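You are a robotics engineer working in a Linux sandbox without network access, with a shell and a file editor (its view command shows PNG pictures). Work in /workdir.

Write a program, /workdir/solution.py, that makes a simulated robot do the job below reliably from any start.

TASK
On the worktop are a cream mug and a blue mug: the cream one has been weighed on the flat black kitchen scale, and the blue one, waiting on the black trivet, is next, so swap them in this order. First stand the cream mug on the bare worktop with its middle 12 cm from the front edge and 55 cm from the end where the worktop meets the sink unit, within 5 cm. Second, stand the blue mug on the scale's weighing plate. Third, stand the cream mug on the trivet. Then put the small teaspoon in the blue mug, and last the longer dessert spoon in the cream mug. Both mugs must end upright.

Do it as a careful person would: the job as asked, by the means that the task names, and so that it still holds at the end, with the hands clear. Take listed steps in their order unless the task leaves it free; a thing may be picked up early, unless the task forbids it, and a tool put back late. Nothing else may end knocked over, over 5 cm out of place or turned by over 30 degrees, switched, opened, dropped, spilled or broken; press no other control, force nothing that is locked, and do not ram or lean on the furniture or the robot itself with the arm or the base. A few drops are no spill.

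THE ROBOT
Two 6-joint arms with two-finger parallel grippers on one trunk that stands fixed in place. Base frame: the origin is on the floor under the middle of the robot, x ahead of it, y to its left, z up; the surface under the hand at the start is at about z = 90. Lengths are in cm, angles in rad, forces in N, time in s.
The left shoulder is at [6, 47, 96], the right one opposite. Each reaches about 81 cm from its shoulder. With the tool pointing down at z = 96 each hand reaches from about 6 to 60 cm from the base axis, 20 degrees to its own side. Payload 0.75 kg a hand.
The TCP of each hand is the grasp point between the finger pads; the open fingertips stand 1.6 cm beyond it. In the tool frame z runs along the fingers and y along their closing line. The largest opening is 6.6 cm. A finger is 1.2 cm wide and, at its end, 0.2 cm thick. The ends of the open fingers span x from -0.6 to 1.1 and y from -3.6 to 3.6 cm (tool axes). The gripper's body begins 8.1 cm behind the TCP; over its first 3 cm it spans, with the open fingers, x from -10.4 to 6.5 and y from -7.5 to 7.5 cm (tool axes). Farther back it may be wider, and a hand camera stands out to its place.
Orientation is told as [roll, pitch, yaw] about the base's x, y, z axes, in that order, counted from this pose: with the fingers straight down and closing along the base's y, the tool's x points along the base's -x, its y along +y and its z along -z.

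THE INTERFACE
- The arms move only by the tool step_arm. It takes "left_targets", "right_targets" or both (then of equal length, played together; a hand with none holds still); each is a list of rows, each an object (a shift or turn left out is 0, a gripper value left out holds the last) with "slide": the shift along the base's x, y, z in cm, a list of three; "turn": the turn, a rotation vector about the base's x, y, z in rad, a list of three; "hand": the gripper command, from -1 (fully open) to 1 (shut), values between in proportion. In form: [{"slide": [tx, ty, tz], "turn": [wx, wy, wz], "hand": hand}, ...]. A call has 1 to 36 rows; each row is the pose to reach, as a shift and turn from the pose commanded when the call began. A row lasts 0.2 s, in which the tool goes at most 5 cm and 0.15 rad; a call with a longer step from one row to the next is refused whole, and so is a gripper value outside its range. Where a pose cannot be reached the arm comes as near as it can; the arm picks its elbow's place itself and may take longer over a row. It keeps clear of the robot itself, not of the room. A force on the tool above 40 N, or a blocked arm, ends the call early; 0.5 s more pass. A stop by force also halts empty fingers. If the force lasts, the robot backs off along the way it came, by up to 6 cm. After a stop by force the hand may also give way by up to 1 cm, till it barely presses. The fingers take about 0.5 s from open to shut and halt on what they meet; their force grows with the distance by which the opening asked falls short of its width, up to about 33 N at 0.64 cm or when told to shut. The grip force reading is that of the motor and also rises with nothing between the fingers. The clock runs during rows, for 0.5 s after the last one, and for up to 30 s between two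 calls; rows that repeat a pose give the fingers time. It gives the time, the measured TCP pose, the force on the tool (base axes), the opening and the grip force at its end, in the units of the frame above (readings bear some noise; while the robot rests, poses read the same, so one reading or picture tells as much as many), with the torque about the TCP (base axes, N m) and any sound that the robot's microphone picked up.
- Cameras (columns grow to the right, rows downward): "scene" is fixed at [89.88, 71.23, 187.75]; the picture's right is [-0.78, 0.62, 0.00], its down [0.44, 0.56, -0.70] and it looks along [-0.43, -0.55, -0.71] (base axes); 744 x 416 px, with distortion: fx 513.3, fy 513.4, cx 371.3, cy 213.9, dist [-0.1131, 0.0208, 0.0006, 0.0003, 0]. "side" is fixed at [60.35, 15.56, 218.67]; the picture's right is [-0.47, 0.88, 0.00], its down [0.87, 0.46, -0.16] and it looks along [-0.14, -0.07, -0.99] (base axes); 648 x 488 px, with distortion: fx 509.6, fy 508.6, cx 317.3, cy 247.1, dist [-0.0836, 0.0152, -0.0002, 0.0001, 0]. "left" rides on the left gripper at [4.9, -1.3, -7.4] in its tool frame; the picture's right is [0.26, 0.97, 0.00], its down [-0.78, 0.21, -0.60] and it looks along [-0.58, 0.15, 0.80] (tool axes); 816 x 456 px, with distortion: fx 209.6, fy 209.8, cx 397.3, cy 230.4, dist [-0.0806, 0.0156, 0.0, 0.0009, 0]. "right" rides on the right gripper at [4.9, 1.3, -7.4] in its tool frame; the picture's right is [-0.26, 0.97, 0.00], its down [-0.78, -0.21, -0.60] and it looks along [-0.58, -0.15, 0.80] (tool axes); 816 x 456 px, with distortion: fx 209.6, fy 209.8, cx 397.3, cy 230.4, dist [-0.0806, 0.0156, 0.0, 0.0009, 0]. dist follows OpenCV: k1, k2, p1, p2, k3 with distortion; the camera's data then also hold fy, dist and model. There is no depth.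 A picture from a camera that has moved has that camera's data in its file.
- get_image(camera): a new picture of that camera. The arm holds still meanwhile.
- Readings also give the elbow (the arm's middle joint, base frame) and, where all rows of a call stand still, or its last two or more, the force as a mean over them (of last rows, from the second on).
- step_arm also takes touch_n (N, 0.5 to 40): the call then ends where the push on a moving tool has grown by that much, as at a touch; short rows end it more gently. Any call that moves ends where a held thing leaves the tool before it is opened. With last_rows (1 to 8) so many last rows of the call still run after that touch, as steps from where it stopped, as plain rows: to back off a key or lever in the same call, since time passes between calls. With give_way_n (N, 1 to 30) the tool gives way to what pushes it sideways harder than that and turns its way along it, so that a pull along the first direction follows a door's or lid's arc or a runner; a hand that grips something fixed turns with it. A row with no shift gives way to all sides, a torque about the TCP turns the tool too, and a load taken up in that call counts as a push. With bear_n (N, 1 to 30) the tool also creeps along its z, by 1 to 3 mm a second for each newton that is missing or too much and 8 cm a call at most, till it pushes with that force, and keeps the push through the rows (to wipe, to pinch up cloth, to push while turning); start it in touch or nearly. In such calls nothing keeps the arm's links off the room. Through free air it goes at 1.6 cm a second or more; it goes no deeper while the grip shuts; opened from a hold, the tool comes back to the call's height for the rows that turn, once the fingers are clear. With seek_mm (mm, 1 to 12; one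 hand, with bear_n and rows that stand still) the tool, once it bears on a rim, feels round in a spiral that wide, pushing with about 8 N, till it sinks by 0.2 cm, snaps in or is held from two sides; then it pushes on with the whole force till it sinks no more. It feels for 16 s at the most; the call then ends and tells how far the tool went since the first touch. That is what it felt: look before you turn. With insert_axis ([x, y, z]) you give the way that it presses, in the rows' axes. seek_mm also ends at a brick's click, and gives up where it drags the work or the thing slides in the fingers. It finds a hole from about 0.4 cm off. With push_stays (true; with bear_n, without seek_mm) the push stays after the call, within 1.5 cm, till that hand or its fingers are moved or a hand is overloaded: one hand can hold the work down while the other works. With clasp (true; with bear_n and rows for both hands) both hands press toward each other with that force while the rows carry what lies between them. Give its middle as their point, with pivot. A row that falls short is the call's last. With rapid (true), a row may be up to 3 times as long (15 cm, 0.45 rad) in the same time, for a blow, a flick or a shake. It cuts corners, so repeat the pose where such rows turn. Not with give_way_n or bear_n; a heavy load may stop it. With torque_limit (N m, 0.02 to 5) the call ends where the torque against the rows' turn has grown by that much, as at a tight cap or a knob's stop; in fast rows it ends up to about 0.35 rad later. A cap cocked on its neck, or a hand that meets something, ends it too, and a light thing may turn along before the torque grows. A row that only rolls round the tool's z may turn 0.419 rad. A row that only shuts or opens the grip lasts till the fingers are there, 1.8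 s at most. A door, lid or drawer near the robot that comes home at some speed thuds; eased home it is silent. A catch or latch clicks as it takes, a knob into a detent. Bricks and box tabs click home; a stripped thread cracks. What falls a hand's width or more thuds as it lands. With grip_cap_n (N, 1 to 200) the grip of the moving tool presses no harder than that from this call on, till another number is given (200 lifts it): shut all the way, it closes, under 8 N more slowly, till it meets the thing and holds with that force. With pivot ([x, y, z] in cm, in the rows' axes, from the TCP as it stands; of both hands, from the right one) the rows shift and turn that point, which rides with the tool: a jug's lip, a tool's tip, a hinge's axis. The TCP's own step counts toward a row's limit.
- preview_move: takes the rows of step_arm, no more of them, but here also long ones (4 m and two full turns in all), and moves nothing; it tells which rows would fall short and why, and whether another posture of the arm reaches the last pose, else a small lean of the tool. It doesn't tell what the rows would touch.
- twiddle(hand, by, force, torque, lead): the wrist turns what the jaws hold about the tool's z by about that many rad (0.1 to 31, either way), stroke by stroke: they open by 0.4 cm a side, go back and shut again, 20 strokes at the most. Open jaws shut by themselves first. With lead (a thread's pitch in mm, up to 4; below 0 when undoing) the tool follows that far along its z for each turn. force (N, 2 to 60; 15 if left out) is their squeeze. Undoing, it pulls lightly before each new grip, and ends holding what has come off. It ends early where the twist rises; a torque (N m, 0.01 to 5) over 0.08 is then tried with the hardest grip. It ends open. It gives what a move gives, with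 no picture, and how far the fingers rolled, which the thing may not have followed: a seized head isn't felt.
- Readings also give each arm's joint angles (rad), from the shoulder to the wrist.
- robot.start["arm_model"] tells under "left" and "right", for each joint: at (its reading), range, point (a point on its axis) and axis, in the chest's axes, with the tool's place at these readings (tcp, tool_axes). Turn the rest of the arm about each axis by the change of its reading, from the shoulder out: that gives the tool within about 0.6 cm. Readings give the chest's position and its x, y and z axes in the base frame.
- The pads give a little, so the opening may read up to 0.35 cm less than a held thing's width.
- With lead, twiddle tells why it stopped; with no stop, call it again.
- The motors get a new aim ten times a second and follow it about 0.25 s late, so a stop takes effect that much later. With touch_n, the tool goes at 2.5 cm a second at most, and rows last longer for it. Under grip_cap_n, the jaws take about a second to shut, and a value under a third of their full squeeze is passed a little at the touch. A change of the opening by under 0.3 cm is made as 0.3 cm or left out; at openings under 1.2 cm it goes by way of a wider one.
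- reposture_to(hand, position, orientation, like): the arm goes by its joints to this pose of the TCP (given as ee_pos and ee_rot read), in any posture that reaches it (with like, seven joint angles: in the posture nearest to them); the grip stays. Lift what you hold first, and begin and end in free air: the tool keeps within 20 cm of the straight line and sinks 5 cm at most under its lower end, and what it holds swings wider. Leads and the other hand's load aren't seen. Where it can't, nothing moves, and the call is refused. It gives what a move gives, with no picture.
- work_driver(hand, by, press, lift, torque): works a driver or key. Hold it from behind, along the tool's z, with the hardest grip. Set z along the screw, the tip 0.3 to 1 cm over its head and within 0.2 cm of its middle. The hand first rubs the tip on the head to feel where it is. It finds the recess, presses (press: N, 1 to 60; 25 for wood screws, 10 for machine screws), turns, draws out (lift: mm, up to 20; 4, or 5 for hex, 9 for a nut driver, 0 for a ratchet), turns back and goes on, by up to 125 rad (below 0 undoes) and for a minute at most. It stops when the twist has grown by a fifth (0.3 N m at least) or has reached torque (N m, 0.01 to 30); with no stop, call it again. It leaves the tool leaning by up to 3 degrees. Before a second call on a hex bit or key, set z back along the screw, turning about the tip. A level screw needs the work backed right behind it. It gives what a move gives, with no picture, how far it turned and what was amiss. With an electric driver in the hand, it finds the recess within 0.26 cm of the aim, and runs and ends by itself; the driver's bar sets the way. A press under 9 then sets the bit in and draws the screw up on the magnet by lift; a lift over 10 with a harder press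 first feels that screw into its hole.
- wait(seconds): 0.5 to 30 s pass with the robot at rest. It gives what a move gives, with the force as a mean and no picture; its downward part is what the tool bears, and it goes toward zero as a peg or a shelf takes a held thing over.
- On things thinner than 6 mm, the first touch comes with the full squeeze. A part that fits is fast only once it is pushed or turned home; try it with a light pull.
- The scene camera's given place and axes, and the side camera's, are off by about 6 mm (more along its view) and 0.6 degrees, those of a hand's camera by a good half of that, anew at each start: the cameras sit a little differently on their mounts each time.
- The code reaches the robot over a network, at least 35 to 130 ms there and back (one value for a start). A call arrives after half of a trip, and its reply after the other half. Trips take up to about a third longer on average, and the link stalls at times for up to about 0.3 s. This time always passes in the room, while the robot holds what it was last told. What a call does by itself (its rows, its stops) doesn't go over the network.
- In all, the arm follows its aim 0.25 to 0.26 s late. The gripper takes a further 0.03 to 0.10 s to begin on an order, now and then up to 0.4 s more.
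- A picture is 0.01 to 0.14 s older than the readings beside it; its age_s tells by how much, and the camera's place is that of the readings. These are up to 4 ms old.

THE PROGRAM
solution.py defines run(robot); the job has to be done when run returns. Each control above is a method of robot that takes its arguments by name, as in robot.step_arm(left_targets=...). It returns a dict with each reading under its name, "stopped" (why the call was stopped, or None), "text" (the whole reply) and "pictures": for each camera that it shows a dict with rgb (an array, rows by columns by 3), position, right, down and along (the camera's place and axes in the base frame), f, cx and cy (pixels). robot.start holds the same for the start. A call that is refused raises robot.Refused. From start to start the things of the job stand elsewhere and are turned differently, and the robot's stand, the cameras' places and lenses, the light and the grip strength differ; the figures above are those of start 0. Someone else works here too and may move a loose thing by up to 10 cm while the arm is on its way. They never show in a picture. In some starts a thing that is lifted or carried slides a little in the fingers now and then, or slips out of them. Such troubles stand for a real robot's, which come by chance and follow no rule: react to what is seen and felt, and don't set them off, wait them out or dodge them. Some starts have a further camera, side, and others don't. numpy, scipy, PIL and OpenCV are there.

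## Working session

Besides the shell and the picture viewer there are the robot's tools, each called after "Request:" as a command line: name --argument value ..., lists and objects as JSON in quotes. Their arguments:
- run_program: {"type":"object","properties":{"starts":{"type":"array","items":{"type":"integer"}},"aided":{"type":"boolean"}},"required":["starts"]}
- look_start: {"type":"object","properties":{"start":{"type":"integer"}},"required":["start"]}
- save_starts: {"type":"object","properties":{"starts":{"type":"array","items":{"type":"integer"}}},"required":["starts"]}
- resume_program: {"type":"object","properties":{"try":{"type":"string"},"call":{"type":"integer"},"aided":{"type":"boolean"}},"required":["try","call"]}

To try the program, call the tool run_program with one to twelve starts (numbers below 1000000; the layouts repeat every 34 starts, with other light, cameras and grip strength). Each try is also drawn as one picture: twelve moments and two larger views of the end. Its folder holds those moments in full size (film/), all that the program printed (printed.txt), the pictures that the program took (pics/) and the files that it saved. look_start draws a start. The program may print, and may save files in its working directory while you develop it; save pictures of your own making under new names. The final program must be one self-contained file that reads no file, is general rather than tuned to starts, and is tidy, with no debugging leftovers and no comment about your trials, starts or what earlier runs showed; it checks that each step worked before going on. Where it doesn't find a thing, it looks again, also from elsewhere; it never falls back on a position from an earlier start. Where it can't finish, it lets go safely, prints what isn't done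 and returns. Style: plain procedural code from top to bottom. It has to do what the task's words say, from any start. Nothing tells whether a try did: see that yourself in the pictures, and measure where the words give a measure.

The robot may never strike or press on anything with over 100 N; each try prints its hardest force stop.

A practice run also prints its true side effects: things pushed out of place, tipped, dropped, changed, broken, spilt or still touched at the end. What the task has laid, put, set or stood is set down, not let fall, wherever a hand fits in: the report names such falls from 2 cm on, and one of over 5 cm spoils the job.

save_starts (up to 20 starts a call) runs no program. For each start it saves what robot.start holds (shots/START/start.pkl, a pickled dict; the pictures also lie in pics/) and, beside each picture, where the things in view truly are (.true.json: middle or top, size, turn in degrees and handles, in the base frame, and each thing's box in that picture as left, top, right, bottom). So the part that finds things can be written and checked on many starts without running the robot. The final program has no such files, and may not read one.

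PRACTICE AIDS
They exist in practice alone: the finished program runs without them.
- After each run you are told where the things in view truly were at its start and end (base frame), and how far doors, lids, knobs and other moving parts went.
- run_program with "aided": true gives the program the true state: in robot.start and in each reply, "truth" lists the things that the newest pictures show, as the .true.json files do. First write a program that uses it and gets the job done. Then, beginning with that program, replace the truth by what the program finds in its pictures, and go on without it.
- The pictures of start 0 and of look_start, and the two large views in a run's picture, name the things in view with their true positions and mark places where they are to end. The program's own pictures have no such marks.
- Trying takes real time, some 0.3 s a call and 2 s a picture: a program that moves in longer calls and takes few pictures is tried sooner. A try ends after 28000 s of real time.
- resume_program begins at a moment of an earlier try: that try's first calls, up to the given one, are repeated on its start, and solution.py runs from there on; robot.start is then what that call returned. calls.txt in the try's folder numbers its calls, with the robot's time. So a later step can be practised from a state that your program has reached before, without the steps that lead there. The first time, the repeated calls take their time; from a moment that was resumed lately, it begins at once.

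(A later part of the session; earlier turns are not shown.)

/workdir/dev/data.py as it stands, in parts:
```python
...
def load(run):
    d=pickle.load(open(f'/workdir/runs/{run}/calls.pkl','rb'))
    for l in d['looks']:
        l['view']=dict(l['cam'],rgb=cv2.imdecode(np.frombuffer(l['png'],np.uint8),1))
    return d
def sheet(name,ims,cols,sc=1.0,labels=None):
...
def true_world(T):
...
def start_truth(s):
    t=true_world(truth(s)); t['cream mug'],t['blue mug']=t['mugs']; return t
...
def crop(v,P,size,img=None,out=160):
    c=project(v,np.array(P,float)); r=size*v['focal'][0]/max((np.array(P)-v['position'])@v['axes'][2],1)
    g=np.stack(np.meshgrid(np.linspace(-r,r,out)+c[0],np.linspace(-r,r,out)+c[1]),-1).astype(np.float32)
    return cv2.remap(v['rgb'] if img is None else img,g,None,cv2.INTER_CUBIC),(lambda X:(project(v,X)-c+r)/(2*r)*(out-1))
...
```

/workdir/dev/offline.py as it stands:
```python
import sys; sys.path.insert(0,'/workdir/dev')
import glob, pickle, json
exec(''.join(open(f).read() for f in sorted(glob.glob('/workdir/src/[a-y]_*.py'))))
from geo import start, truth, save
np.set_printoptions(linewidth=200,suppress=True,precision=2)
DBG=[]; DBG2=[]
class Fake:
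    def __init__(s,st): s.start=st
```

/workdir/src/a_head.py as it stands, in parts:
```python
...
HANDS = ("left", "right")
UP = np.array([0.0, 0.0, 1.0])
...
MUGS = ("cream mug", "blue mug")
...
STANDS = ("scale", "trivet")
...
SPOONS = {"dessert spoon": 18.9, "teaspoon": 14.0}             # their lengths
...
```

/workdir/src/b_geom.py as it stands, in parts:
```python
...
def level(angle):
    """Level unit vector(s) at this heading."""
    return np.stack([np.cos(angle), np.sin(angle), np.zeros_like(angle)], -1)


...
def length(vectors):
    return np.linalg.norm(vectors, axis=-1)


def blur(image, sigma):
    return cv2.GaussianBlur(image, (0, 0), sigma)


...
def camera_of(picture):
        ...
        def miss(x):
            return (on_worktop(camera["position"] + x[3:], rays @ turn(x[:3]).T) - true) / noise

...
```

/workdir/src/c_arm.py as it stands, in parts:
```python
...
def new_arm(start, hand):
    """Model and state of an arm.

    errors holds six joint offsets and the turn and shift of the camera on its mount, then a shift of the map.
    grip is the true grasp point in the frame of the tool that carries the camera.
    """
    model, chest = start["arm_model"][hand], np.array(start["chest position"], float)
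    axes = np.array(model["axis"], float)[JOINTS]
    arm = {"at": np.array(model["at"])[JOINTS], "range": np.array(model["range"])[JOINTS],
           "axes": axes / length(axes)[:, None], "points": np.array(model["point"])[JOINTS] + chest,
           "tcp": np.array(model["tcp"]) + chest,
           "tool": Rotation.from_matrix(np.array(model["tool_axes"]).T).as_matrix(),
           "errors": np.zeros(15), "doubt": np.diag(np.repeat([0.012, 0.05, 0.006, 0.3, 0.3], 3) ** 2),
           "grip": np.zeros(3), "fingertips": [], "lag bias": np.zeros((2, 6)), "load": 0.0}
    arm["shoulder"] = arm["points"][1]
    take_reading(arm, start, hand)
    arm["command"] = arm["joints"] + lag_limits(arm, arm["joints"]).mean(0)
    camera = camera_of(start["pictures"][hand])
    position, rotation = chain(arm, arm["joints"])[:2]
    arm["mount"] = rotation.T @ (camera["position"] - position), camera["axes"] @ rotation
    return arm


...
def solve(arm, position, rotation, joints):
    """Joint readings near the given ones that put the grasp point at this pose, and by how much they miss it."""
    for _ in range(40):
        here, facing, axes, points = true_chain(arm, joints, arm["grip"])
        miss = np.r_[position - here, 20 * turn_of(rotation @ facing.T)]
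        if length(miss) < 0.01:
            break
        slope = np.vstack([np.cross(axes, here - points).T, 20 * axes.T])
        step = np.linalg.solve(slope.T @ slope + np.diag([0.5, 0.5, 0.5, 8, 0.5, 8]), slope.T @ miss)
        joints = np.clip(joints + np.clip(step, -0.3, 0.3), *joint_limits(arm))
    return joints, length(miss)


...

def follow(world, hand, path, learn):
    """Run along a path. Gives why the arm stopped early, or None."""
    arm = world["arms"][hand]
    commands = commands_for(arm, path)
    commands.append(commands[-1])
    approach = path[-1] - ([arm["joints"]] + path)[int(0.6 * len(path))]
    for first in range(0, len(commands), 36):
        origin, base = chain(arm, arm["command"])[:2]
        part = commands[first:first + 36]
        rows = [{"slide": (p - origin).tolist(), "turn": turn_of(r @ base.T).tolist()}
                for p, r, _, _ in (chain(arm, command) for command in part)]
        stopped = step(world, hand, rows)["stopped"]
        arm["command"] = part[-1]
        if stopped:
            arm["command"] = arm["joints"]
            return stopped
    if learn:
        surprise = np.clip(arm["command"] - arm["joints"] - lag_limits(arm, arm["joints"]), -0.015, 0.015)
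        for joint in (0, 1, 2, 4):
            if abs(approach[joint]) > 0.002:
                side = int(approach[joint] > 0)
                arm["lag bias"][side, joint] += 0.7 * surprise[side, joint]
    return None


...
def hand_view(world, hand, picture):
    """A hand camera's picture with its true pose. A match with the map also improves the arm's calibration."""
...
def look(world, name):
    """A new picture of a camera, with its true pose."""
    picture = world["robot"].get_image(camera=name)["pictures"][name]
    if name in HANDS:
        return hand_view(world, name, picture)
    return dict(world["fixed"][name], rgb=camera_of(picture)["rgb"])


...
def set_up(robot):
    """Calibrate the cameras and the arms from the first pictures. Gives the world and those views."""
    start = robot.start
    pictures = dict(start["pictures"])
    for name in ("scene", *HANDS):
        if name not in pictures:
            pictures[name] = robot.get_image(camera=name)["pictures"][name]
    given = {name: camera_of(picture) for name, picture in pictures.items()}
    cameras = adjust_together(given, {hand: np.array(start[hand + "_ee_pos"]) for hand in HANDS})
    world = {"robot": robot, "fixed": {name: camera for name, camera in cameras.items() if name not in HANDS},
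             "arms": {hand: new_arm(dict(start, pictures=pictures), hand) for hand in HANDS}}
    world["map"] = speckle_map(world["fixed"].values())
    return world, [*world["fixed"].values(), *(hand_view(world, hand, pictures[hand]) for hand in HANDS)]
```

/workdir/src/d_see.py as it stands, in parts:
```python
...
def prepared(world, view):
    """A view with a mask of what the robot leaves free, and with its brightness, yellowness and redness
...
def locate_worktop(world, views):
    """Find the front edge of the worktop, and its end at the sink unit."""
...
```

```bash
cd /workdir && ls runs/ runs/009_start1 && sed -n 1,200p runs/009_start1/log.txt | cut -c1-170 | grep -v "move\|view" | head -80
```

```text
runs/:
003_start6
004_start0
005_start0
005_start4
005_start5
006_start0
007_start0
007_start34
008_start0
008_start1
008_start2
009_start1
009_start12
009_start15
009_start2
009_start5
009_start8

runs/009_start1:
calls.pkl
calls.txt
film
film.png
log.txt
pics
printed.txt
solution.py
      T 1 mug (49.8, 5.3, 96.5) -90.0 0
      T 1 mug (50.0, -12.7, 96.5) -90.0 0
      T 1 kitchen scale pan (49.8, 7.1, 91.8) -90.0 None
      T 1 trivet (50.0, -10.9, 91.8) -90.0 None
      T 1 teaspoon (27.0, 21.6, 90.7) 73.0 0
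      T 1 spoon (28.1, -17.9, 90.9) -111.0 0
 at cream mug [49.8   7.15 91.8 ] -90 0 was None
 at blue mug [ 50.   -10.85  91.8 ] -90 0 was None
 at scale [49.8  7.1 91.8] 0 None was None
 at trivet [ 50.  -10.9  91.8] 0 None was None
 at teaspoon [29.05 28.29 90.  ] -107 0 was None
 at dessert spoon [ 24.71 -26.72  90.  ] 69 0 was None
== stand_mug cream mug None
 -> plan_carry cream mug ('left', (0.3839724354387525), 1, ([ 0., -0.,  0.])) cpu 7
      T 16 mug (49.6, 5.1, 96.6) -90.0 0
  shut 0.5 33.2
 -> pinch_rim left cream mug True cpu 9
 -> way_for_mug cream mug [([49.8 ,  7.15, 94.2 ]), ([31.25,  4.75, 94.2 ])] cpu 9
      T 17 mug (49.5, 5.0, 99.1) -91.0 1
      T 18 mug (30.6, 2.8, 99.0) -107.0 1
      T 22 mug (30.5, 2.7, 94.8) -108.0 0
 -> stand_mug cream mug None cpu 10
== stand_mug blue mug scale
 -> plan_carry blue mug scale ('right', (0.7504915783575618), 1, ([-1.43, -1.77, -0.  ])) cpu 10
      T 44 mug (49.8, -12.8, 96.6) -93.0 1
  shut 0.58 32.8
 -> pinch_rim right blue mug True cpu 11
 -> way_for_mug blue mug [([ 50.  , -10.85,  94.2 ]), ([48.37,  5.33, 94.2 ])] cpu 11
      T 45 mug (50.2, -12.8, 99.3) -91.0 3
      T 46 mug (48.9, 3.3, 98.9) -80.0 3
      T 50 mug (49.0, 3.7, 96.7) -80.0 4
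      T 51 mug (49.1, 3.9, 96.5) -77.0 0
 -> stand_mug blue mug scale None cpu 11
== stand_mug cream mug trivet
 -> plan_carry cream mug trivet ('right', (0.2792526803190927), 1, ([0., 0., 0.])) cpu 11
  shut 0.48 32.5
 -> pinch_rim right cream mug True cpu 12
 -> way_for_mug cream mug [([31.04,  4.47, 94.2 ]), ([ 50. , -10.9,  94.2])] cpu 12
      T 71 mug (30.0, 3.0, 98.7) -109.0 2
      T 72 mug (48.5, -11.9, 99.3) -133.0 3
      T 76 mug (48.5, -12.0, 96.6) -133.0 3
      T 77 mug (48.7, -11.8, 96.5) -134.0 0
 -> stand_mug cream mug trivet None cpu 13
== put_spoon teaspoon blue mug
 -> plan_spoon teaspoon blue mug ('left', ([25.6 , 17.01, 91.6 ]), ([ 0., -0., -1.])) cpu 13
      T 99 teaspoon (26.7, 21.6, 90.7) 72.0 6
  shut 0.83 33.1
 -> pinch_handle teaspoon blue mug left cpu 14
      T 102 teaspoon (26.8, 21.6, 93.6) 72.0 6
      T 103 teaspoon (26.8, 21.7, 104.0) 72.0 6
      T 104 teaspoon (42.3, 11.1, 109.9) 136.0 69
      T 105 teaspoon (49.2, 4.8, 109.9) 133.0 81
      T 106 teaspoon (49.2, 4.8, 109.9) 133.0 82
      T 110 teaspoon (49.0, 4.6, 99.4) 136.0 81
      T 112 teaspoon (50.0, 3.7, 99.0) 138.0 70
 spoon [{'name': 'teaspoon', 'centre': [50.0, 3.7, 99.0], 'size': [14.0, 2.9, 1.4], 'yaw': 138.0, 'tilt': 70, 'foot_top_z': [92.1, 105.9], 'handles': [[50.6, 3.3, 100.8]]
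 -> spoon_is_in left teaspoon blue mug True cpu 15
 -> put_spoon teaspoon blue mug None cpu 15
== put_spoon dessert spoon cream mug
 -> plan_spoon dessert spoon cream mug ('right', ([ 28.94, -15.71,  91.6 ]), ([ 0.,  0., -1.])) cpu 16
      T 131 spoon (27.6, -17.7, 90.9) -110.0 3
  shut 0.8 33.1
 -> pinch_handle dessert spoon cream mug right cpu 17
      T 134 spoon (28.0, -17.8, 93.8) -110.0 4
      T 135 spoon (27.6, -17.8, 104.2) -111.0 4
      T 136 spoon (43.9, -15.3, 112.9) -139.0 68
      T 137 spoon (50.8, -10.0, 113.5) -135.0 83
      T 141 spoon (50.7, -9.8, 113.3) -137.0 82
      T 142 spoon (50.9, -9.8, 102.6) -142.0 81
      T 144 spoon (51.9, -8.8, 100.0) -141.0 55
 spoon [{'name': 'spoon', 'centre': [51.9, -8.8, 100.0], 'size': [18.9, 3.9, 1.8], 'yaw': -141.0, 'tilt': 55, 'foot_top_z': [91.7, 108.4], 'handles': [[53.1, -7.8, 102.2]
 -> spoon_is_in right dessert spoon cream mug True cpu 19
 -> put_spoon dessert spoon cream mug None cpu 19
```

View /workdir/runs/009_start1/film.png

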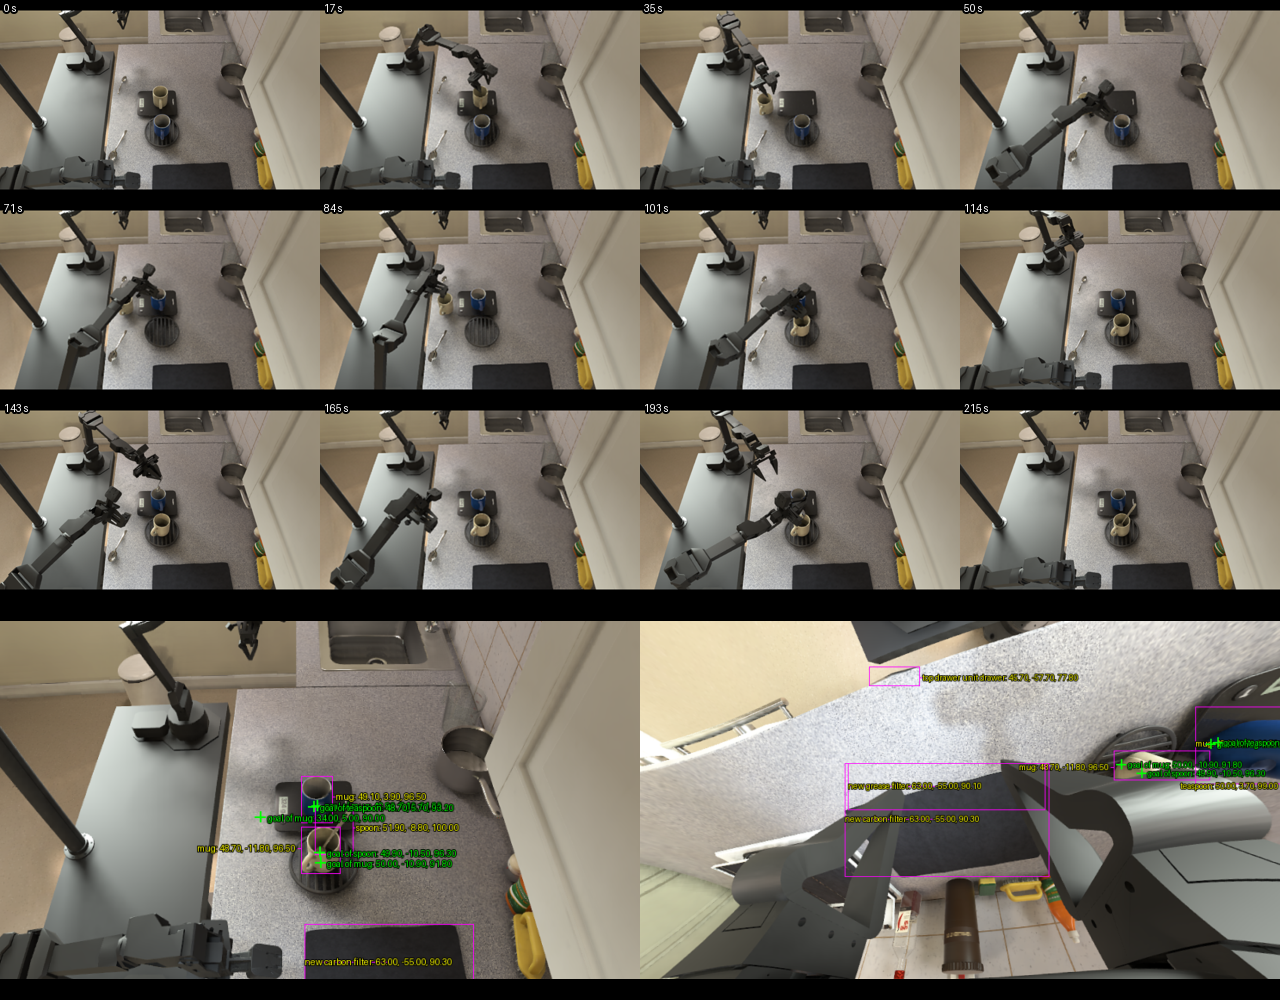

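```bash
cd /workdir && cat > dev/v1.py <<'E'
from data import *
ims=[];lab=[]
for run in ['008_start0']+['009_start%d'%s for s in(1,2,5,8,12,15)]:
    d=load(run)
    for l in d['looks']:
        if l['where'][0]=='spoon_is_in':
            T=true_world(l['truth'])
            sp=[T[k] for k in SPOONS if k in T and T[k]['tilt']>30]
            n='blue mug' if len(ims)%4<2 else 'cream mug'
            ims.append(crop(l['view'],l['things'][n]['at']+11*UP,12,out=200)[0]); lab.append(run[4:]+l['name'])
sheet('a',ims,8,labels=lab)
E
cd dev && python v1.py; ls ../v | head -30
```

```text
a.png
c.png
h8.png
m.png
o1.png
s.png
sc_a.png
sheet0.png
sheet1.png
side0.png
side1.png
t.pngTraceback (most recent call last):
  File "/workdir/dev/v1.py", line 11, in <module>
    sheet('a',ims,8,labels=lab)
    ~~~~~^^^^^^^^^^^^^^^^^^^^^^
  File "/workdir/dev/data.py", line 17, in sheet
    save(name,W)
    ~~~~^^^^^^^^
  File "/workdir/dev/geo.py", line 22, in save
    def save(n,im): cv2.imwrite('/workdir/v/'+n,np.ascontiguousarray(im[...,::-1]) if im.ndim==3 else im)
                    ~~~~~~~~~~~^^^^^^^^^^^^^^^^^^^^^^^^^^^^^^^^^^^^^^^^^^^^^^^^^^^^^^^^^^^^^^^^^^^^^^^^^^
cv2.error: OpenCV(4.12.0) /io/opencv/modules/imgcodecs/src/loadsave.cpp:1051: error: (-2:Unspecified error) could not find a writer for the specified extension in function 'imwrite_'
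```

```bash
cd /workdir/dev && sed -i "s/sheet('a'/sheet('a.png'/" v1.py && python v1.py
```

```text
(no output)
```

View /workdir/v/a.png

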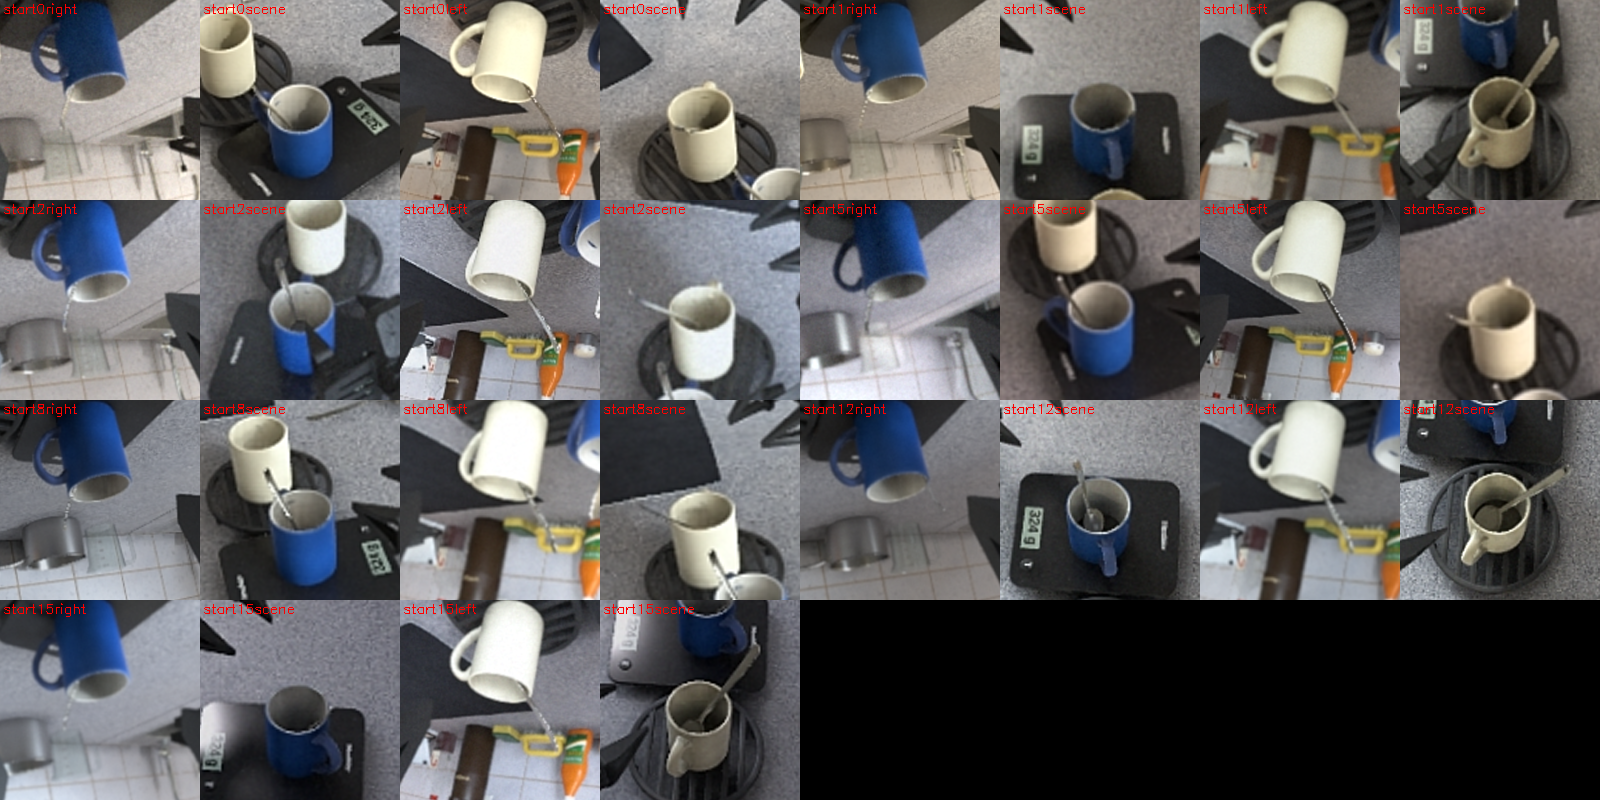

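```bash
cd /workdir && cat > dev/v2.py <<'E'
from data import *
ims=[];lab=[]
for run in ['008_start0']+['009_start%d'%s for s in(1,12,15)]:
    d=load(run); last={}; k=0; base=None
    for l in d['looks']:
        v=prepared({'arms':l['arms']},l['view'])
        w=l['where']
        if 'dip_spoon' not in w and 'spoon_is_in' not in w: last[l['name']]=v; 
        if w[0]=='pinch_handle': k+=1
        n='blue mug' if k<2 else 'cream mug'
        if (('dip_spoon' in w and w[0]=='dip_spoon' and l['call']==min(x['call'] for x in d['looks'] if x['where'][0]=='dip_spoon' and x['call']>l['call']-8)) or ('dip_spoon' in w and l['name']=='scene') or w[0]=='spoon_is_in'):
            dd=v['colour'][...,0]-last[l['name']]['colour'][...,0]; dd=dd-blur(dd,4)
            im=np.clip(128+dd*400,0,255)*np.maximum(v['free']*last[l['name']]['free'],0.5)
            P=l['things'][n]['at']+(11 if w[0]=='spoon_is_in' else 16)*UP
            ims.append(crop(v,P,12,img=im.astype(np.float32),out=200)[0].clip(0,255)); lab.append(run[9:]+l['name']+w[0][:3])
sheet('a.png',ims,8,labels=lab)
E
cd dev && python v2.py
```

```text
(no output)
```

View /workdir/v/a.png

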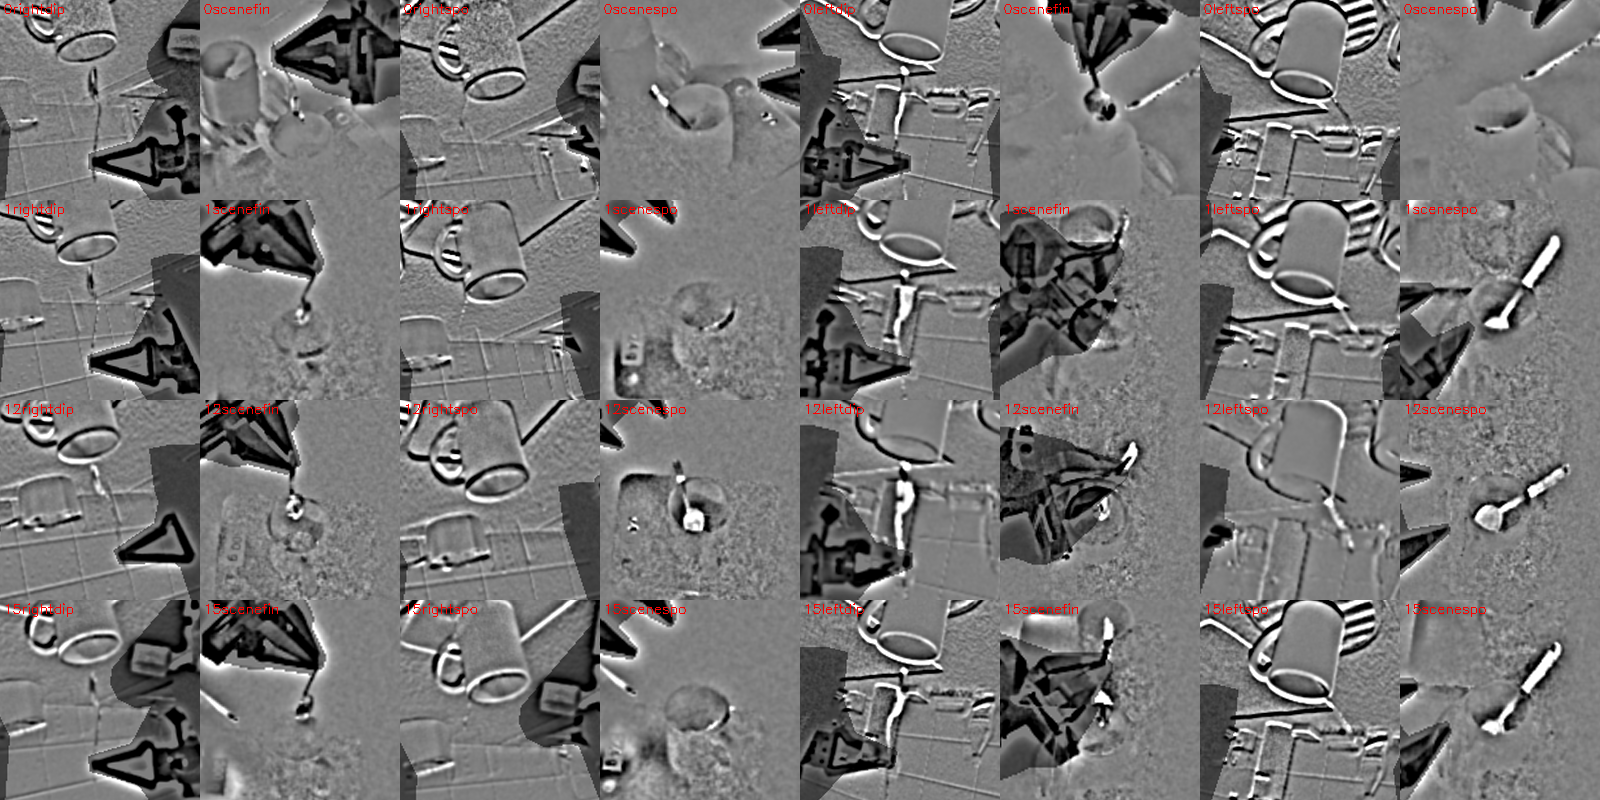

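```bash
cd /workdir && cp -r src src_bak1 && python - <<'E'
import re
def sub(f,a,b,n=1):
    s=open(f).read(); assert s.count(a)>=1,(f,a); s=s.replace(a,b) if n==0 else s.replace(a,b,n); open(f,'w').write(s)
c='src/c_arm.py'
sub(c,'"lag bias": np.zeros((2, 6)), "load": 0.0}','"lag bias": np.zeros((2, 6)), "load": 0.0, "adrift": 0}')
sub(c,'    return joints, length(miss)\n','    return joints, max(length(miss[:3]), length(miss[3:]) / 4)\n')
sub(c,'''    """Run along a path. Gives why the arm stopped early, or None."""''','''    """Run along a path. Gives why the arm stopped early, or None.

    Where a free move ends tells how the joints lag or, after a stop, what the robot takes to be commanded.
    """''')
sub(c,'''            arm["command"] = arm["joints"]
            return stopped
    if learn:
''','''            arm["command"], arm["adrift"] = arm["joints"], 2
            return stopped
    if free and arm["adrift"]:
        arm["command"], arm["adrift"] = arm["command"] + arm["joints"] - path[-1], arm["adrift"] - 1
    elif free:
''')
sub(c,'def follow(world, hand, path, learn):','def follow(world, hand, path, free):')
sub(c,'''        return hand_view(world, name, picture)
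    return dict(world["fixed"][name], rgb=camera_of(picture)["rgb"])''','''        return prepared(world, hand_view(world, name, picture))
    return prepared(world, dict(world["fixed"][name], rgb=camera_of(picture)["rgb"]))


def look_round(world, *hands):
    """New pictures of these hands' cameras and of the fixed ones."""
    return [look(world, name) for name in (*hands, *world["fixed"])]''')
sub(c,'''"arms": {hand: new_arm(dict(start, pictures=pictures), hand) for hand in HANDS}}''','''"arms": {hand: new_arm(dict(start, pictures=pictures), hand) for hand in HANDS}, "things": {}}''')
sub(c,'''    return world, [*world["fixed"].values(), *(hand_view(world, hand, pictures[hand]) for hand in HANDS)]''','''    views = [*world["fixed"].values(), *(hand_view(world, hand, pictures[hand]) for hand in HANDS)]
    return world, [prepared(world, view) for view in views]''')
d='src/d_see.py'
sub(d,'/ SC)','/ [0.28, 0.04])')
open(d,'a').write('''


def locate(world, name, views):
    """Look for a thing in these views and note where it is. Tells whether it was found."""
    if name == "worktop":
        return locate_worktop(world, views)
    return (locate_mug if name in MUGS else locate_stand if name in STANDS else locate_spoon)(world, name, views)
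''')
E
tail -c 600 src/d_see.py; python - <<'E'
import sys; sys.path.insert(0,'/workdir/dev')
from data import *
R=[]
for s in range(34):
    T=start_truth(s); g=np.array([T['edge']+12,T['end']-55])
    R.append([T['edge'],T['end'],*T['scale']['at'][:2],*(T['teaspoon']['at']+7*level(T['teaspoon']['yaw']))[:2],np.degrees(T['teaspoon']['yaw']),*(T['dessert spoon']['at']+9.4*level(T['dessert spoon']['yaw']))[:2],np.degrees(T['dessert spoon']['yaw'])])
np.set_printoptions(precision=0); print(np.array(R))
E
```

```text
])
    rival = climb(lambda poses: fit(poses, SPOONS[other]), best + shifts, [0.3, 0.3, 0.02], 4, 40)[1]
    DBG.append((name, best, score, rival))
    if score > max(0.2, rival):
        things[name] = {"at": at_height(best, TOP), "yaw": wrap(best[2])}
    return score > max(0.2, rival)



def locate(world, name, views):
    """Look for a thing in these views and note where it is. Tells whether it was found."""
    if name == "worktop":
        return locate_worktop(world, views)
    return (locate_mug if name in MUGS else locate_stand if name in STANDS else locate_spoon)(world, name, views)
[[  22.   60.   50.   11.   29.   25.  -24.   30.  -19.   -6.]
 [  22.   60.   50.    7.   27.   22. -107.   28.  -18.   69.]
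 [  27.   40.   55.    0.   32.   21.  -48.   34.  -38. -153.]
 [  27.   45.   55.    4.   39.   21.   93.   35.  -29.   46.]
 [  22.   50.   50.   10.   33.   29.  -52.   28.  -29. -120.]
 [  27.   55.   55.   12.   41.   32.  176.   36.  -23. -180.]
 [  22.   40.   50.   -9.   29.    5.  -12.   30.  -33. -152.]
 [  27.   45.   55.   -7.   33.    5. -154.   39.  -45.   49.]
 [  32.   45.   60.   -5.   41.   18.   24.   42.  -39.    0.]
 [  22.   50.   50.   10.   26.   18.  -94.   29.  -33. -146.]
 [  22.   60.   50.    8.   32.   26.   58.   35.  -24.   96.]
 [  22.   60.   50.   10.   35.   28. -123.   31.  -16. -113.]
 [  32.   45.   60.   -6.   38.   14.  101.   39.  -28.  -90.]
 [  22.   40.   50.   -9.   31.   10.   10.   30.  -32.  -96.]
 [  22.   60.   50.    6.   25.   20. -100.   34.  -23.  112.]
 [  27.   65.   55.   11.   41.   26.  -37.   35.  -30.  -31.]
 [  22.   60.   50.   10.   38.   27.   17.   33.  -31.   11.]
 [  22.   60.   50.    9.   34.   27. -166.   29.  -25.  143.]
 [  22.   60.   50.   10.   26.   25.   75.   34.  -31. -172.]
 [  22.   50.   50.    9.   31.   21. -107.   31.  -26.   70.]
 [  27.   65.   55.   10.   36.   30.  -24.   34.  -25. -121.]
 [  22.   45.   50.    3.   36.   19. -138.   34.  -36. -165.]
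 [  27.   50.   55.   -2.   32.   20. -125.   32.  -39.  -86.]
 [  22.   50.   50.   10.   28.   27.  -46.   31.  -30.  127.]
 [  27.   50.   55.    8.   35.   21.   69.   33.  -28.  100.]
 [  22.   50.   50.    8.   28.    6.  162.   35.  -22.  -84.]
 [  22.   60.   50.   11.   28.   23.   41.   32.  -27. -158.]
 [  22.   60.   50.    6.   33.   20.  161.   32.  -27. -111.]
 [  22.   50.   50.    1.   32.   23.   57.   29.  -34. -102.]
 [  22.   60.   50.    6.   40.   23.  178.   28.  -28.   49.]
 [  27.   45.   55.   -4.   33.    4.   -1.   32.  -34. -108.]
 [  22.   50.   50.   -3.   26.   12.  -70.   28.  -24.  -91.]
 [  27.   65.   55.   11.   38.   25.   13.   36.  -29.   74.]
 [  22.   45.   50.   -6.   29.   13.  145.   25.  -44.   88.]]
```

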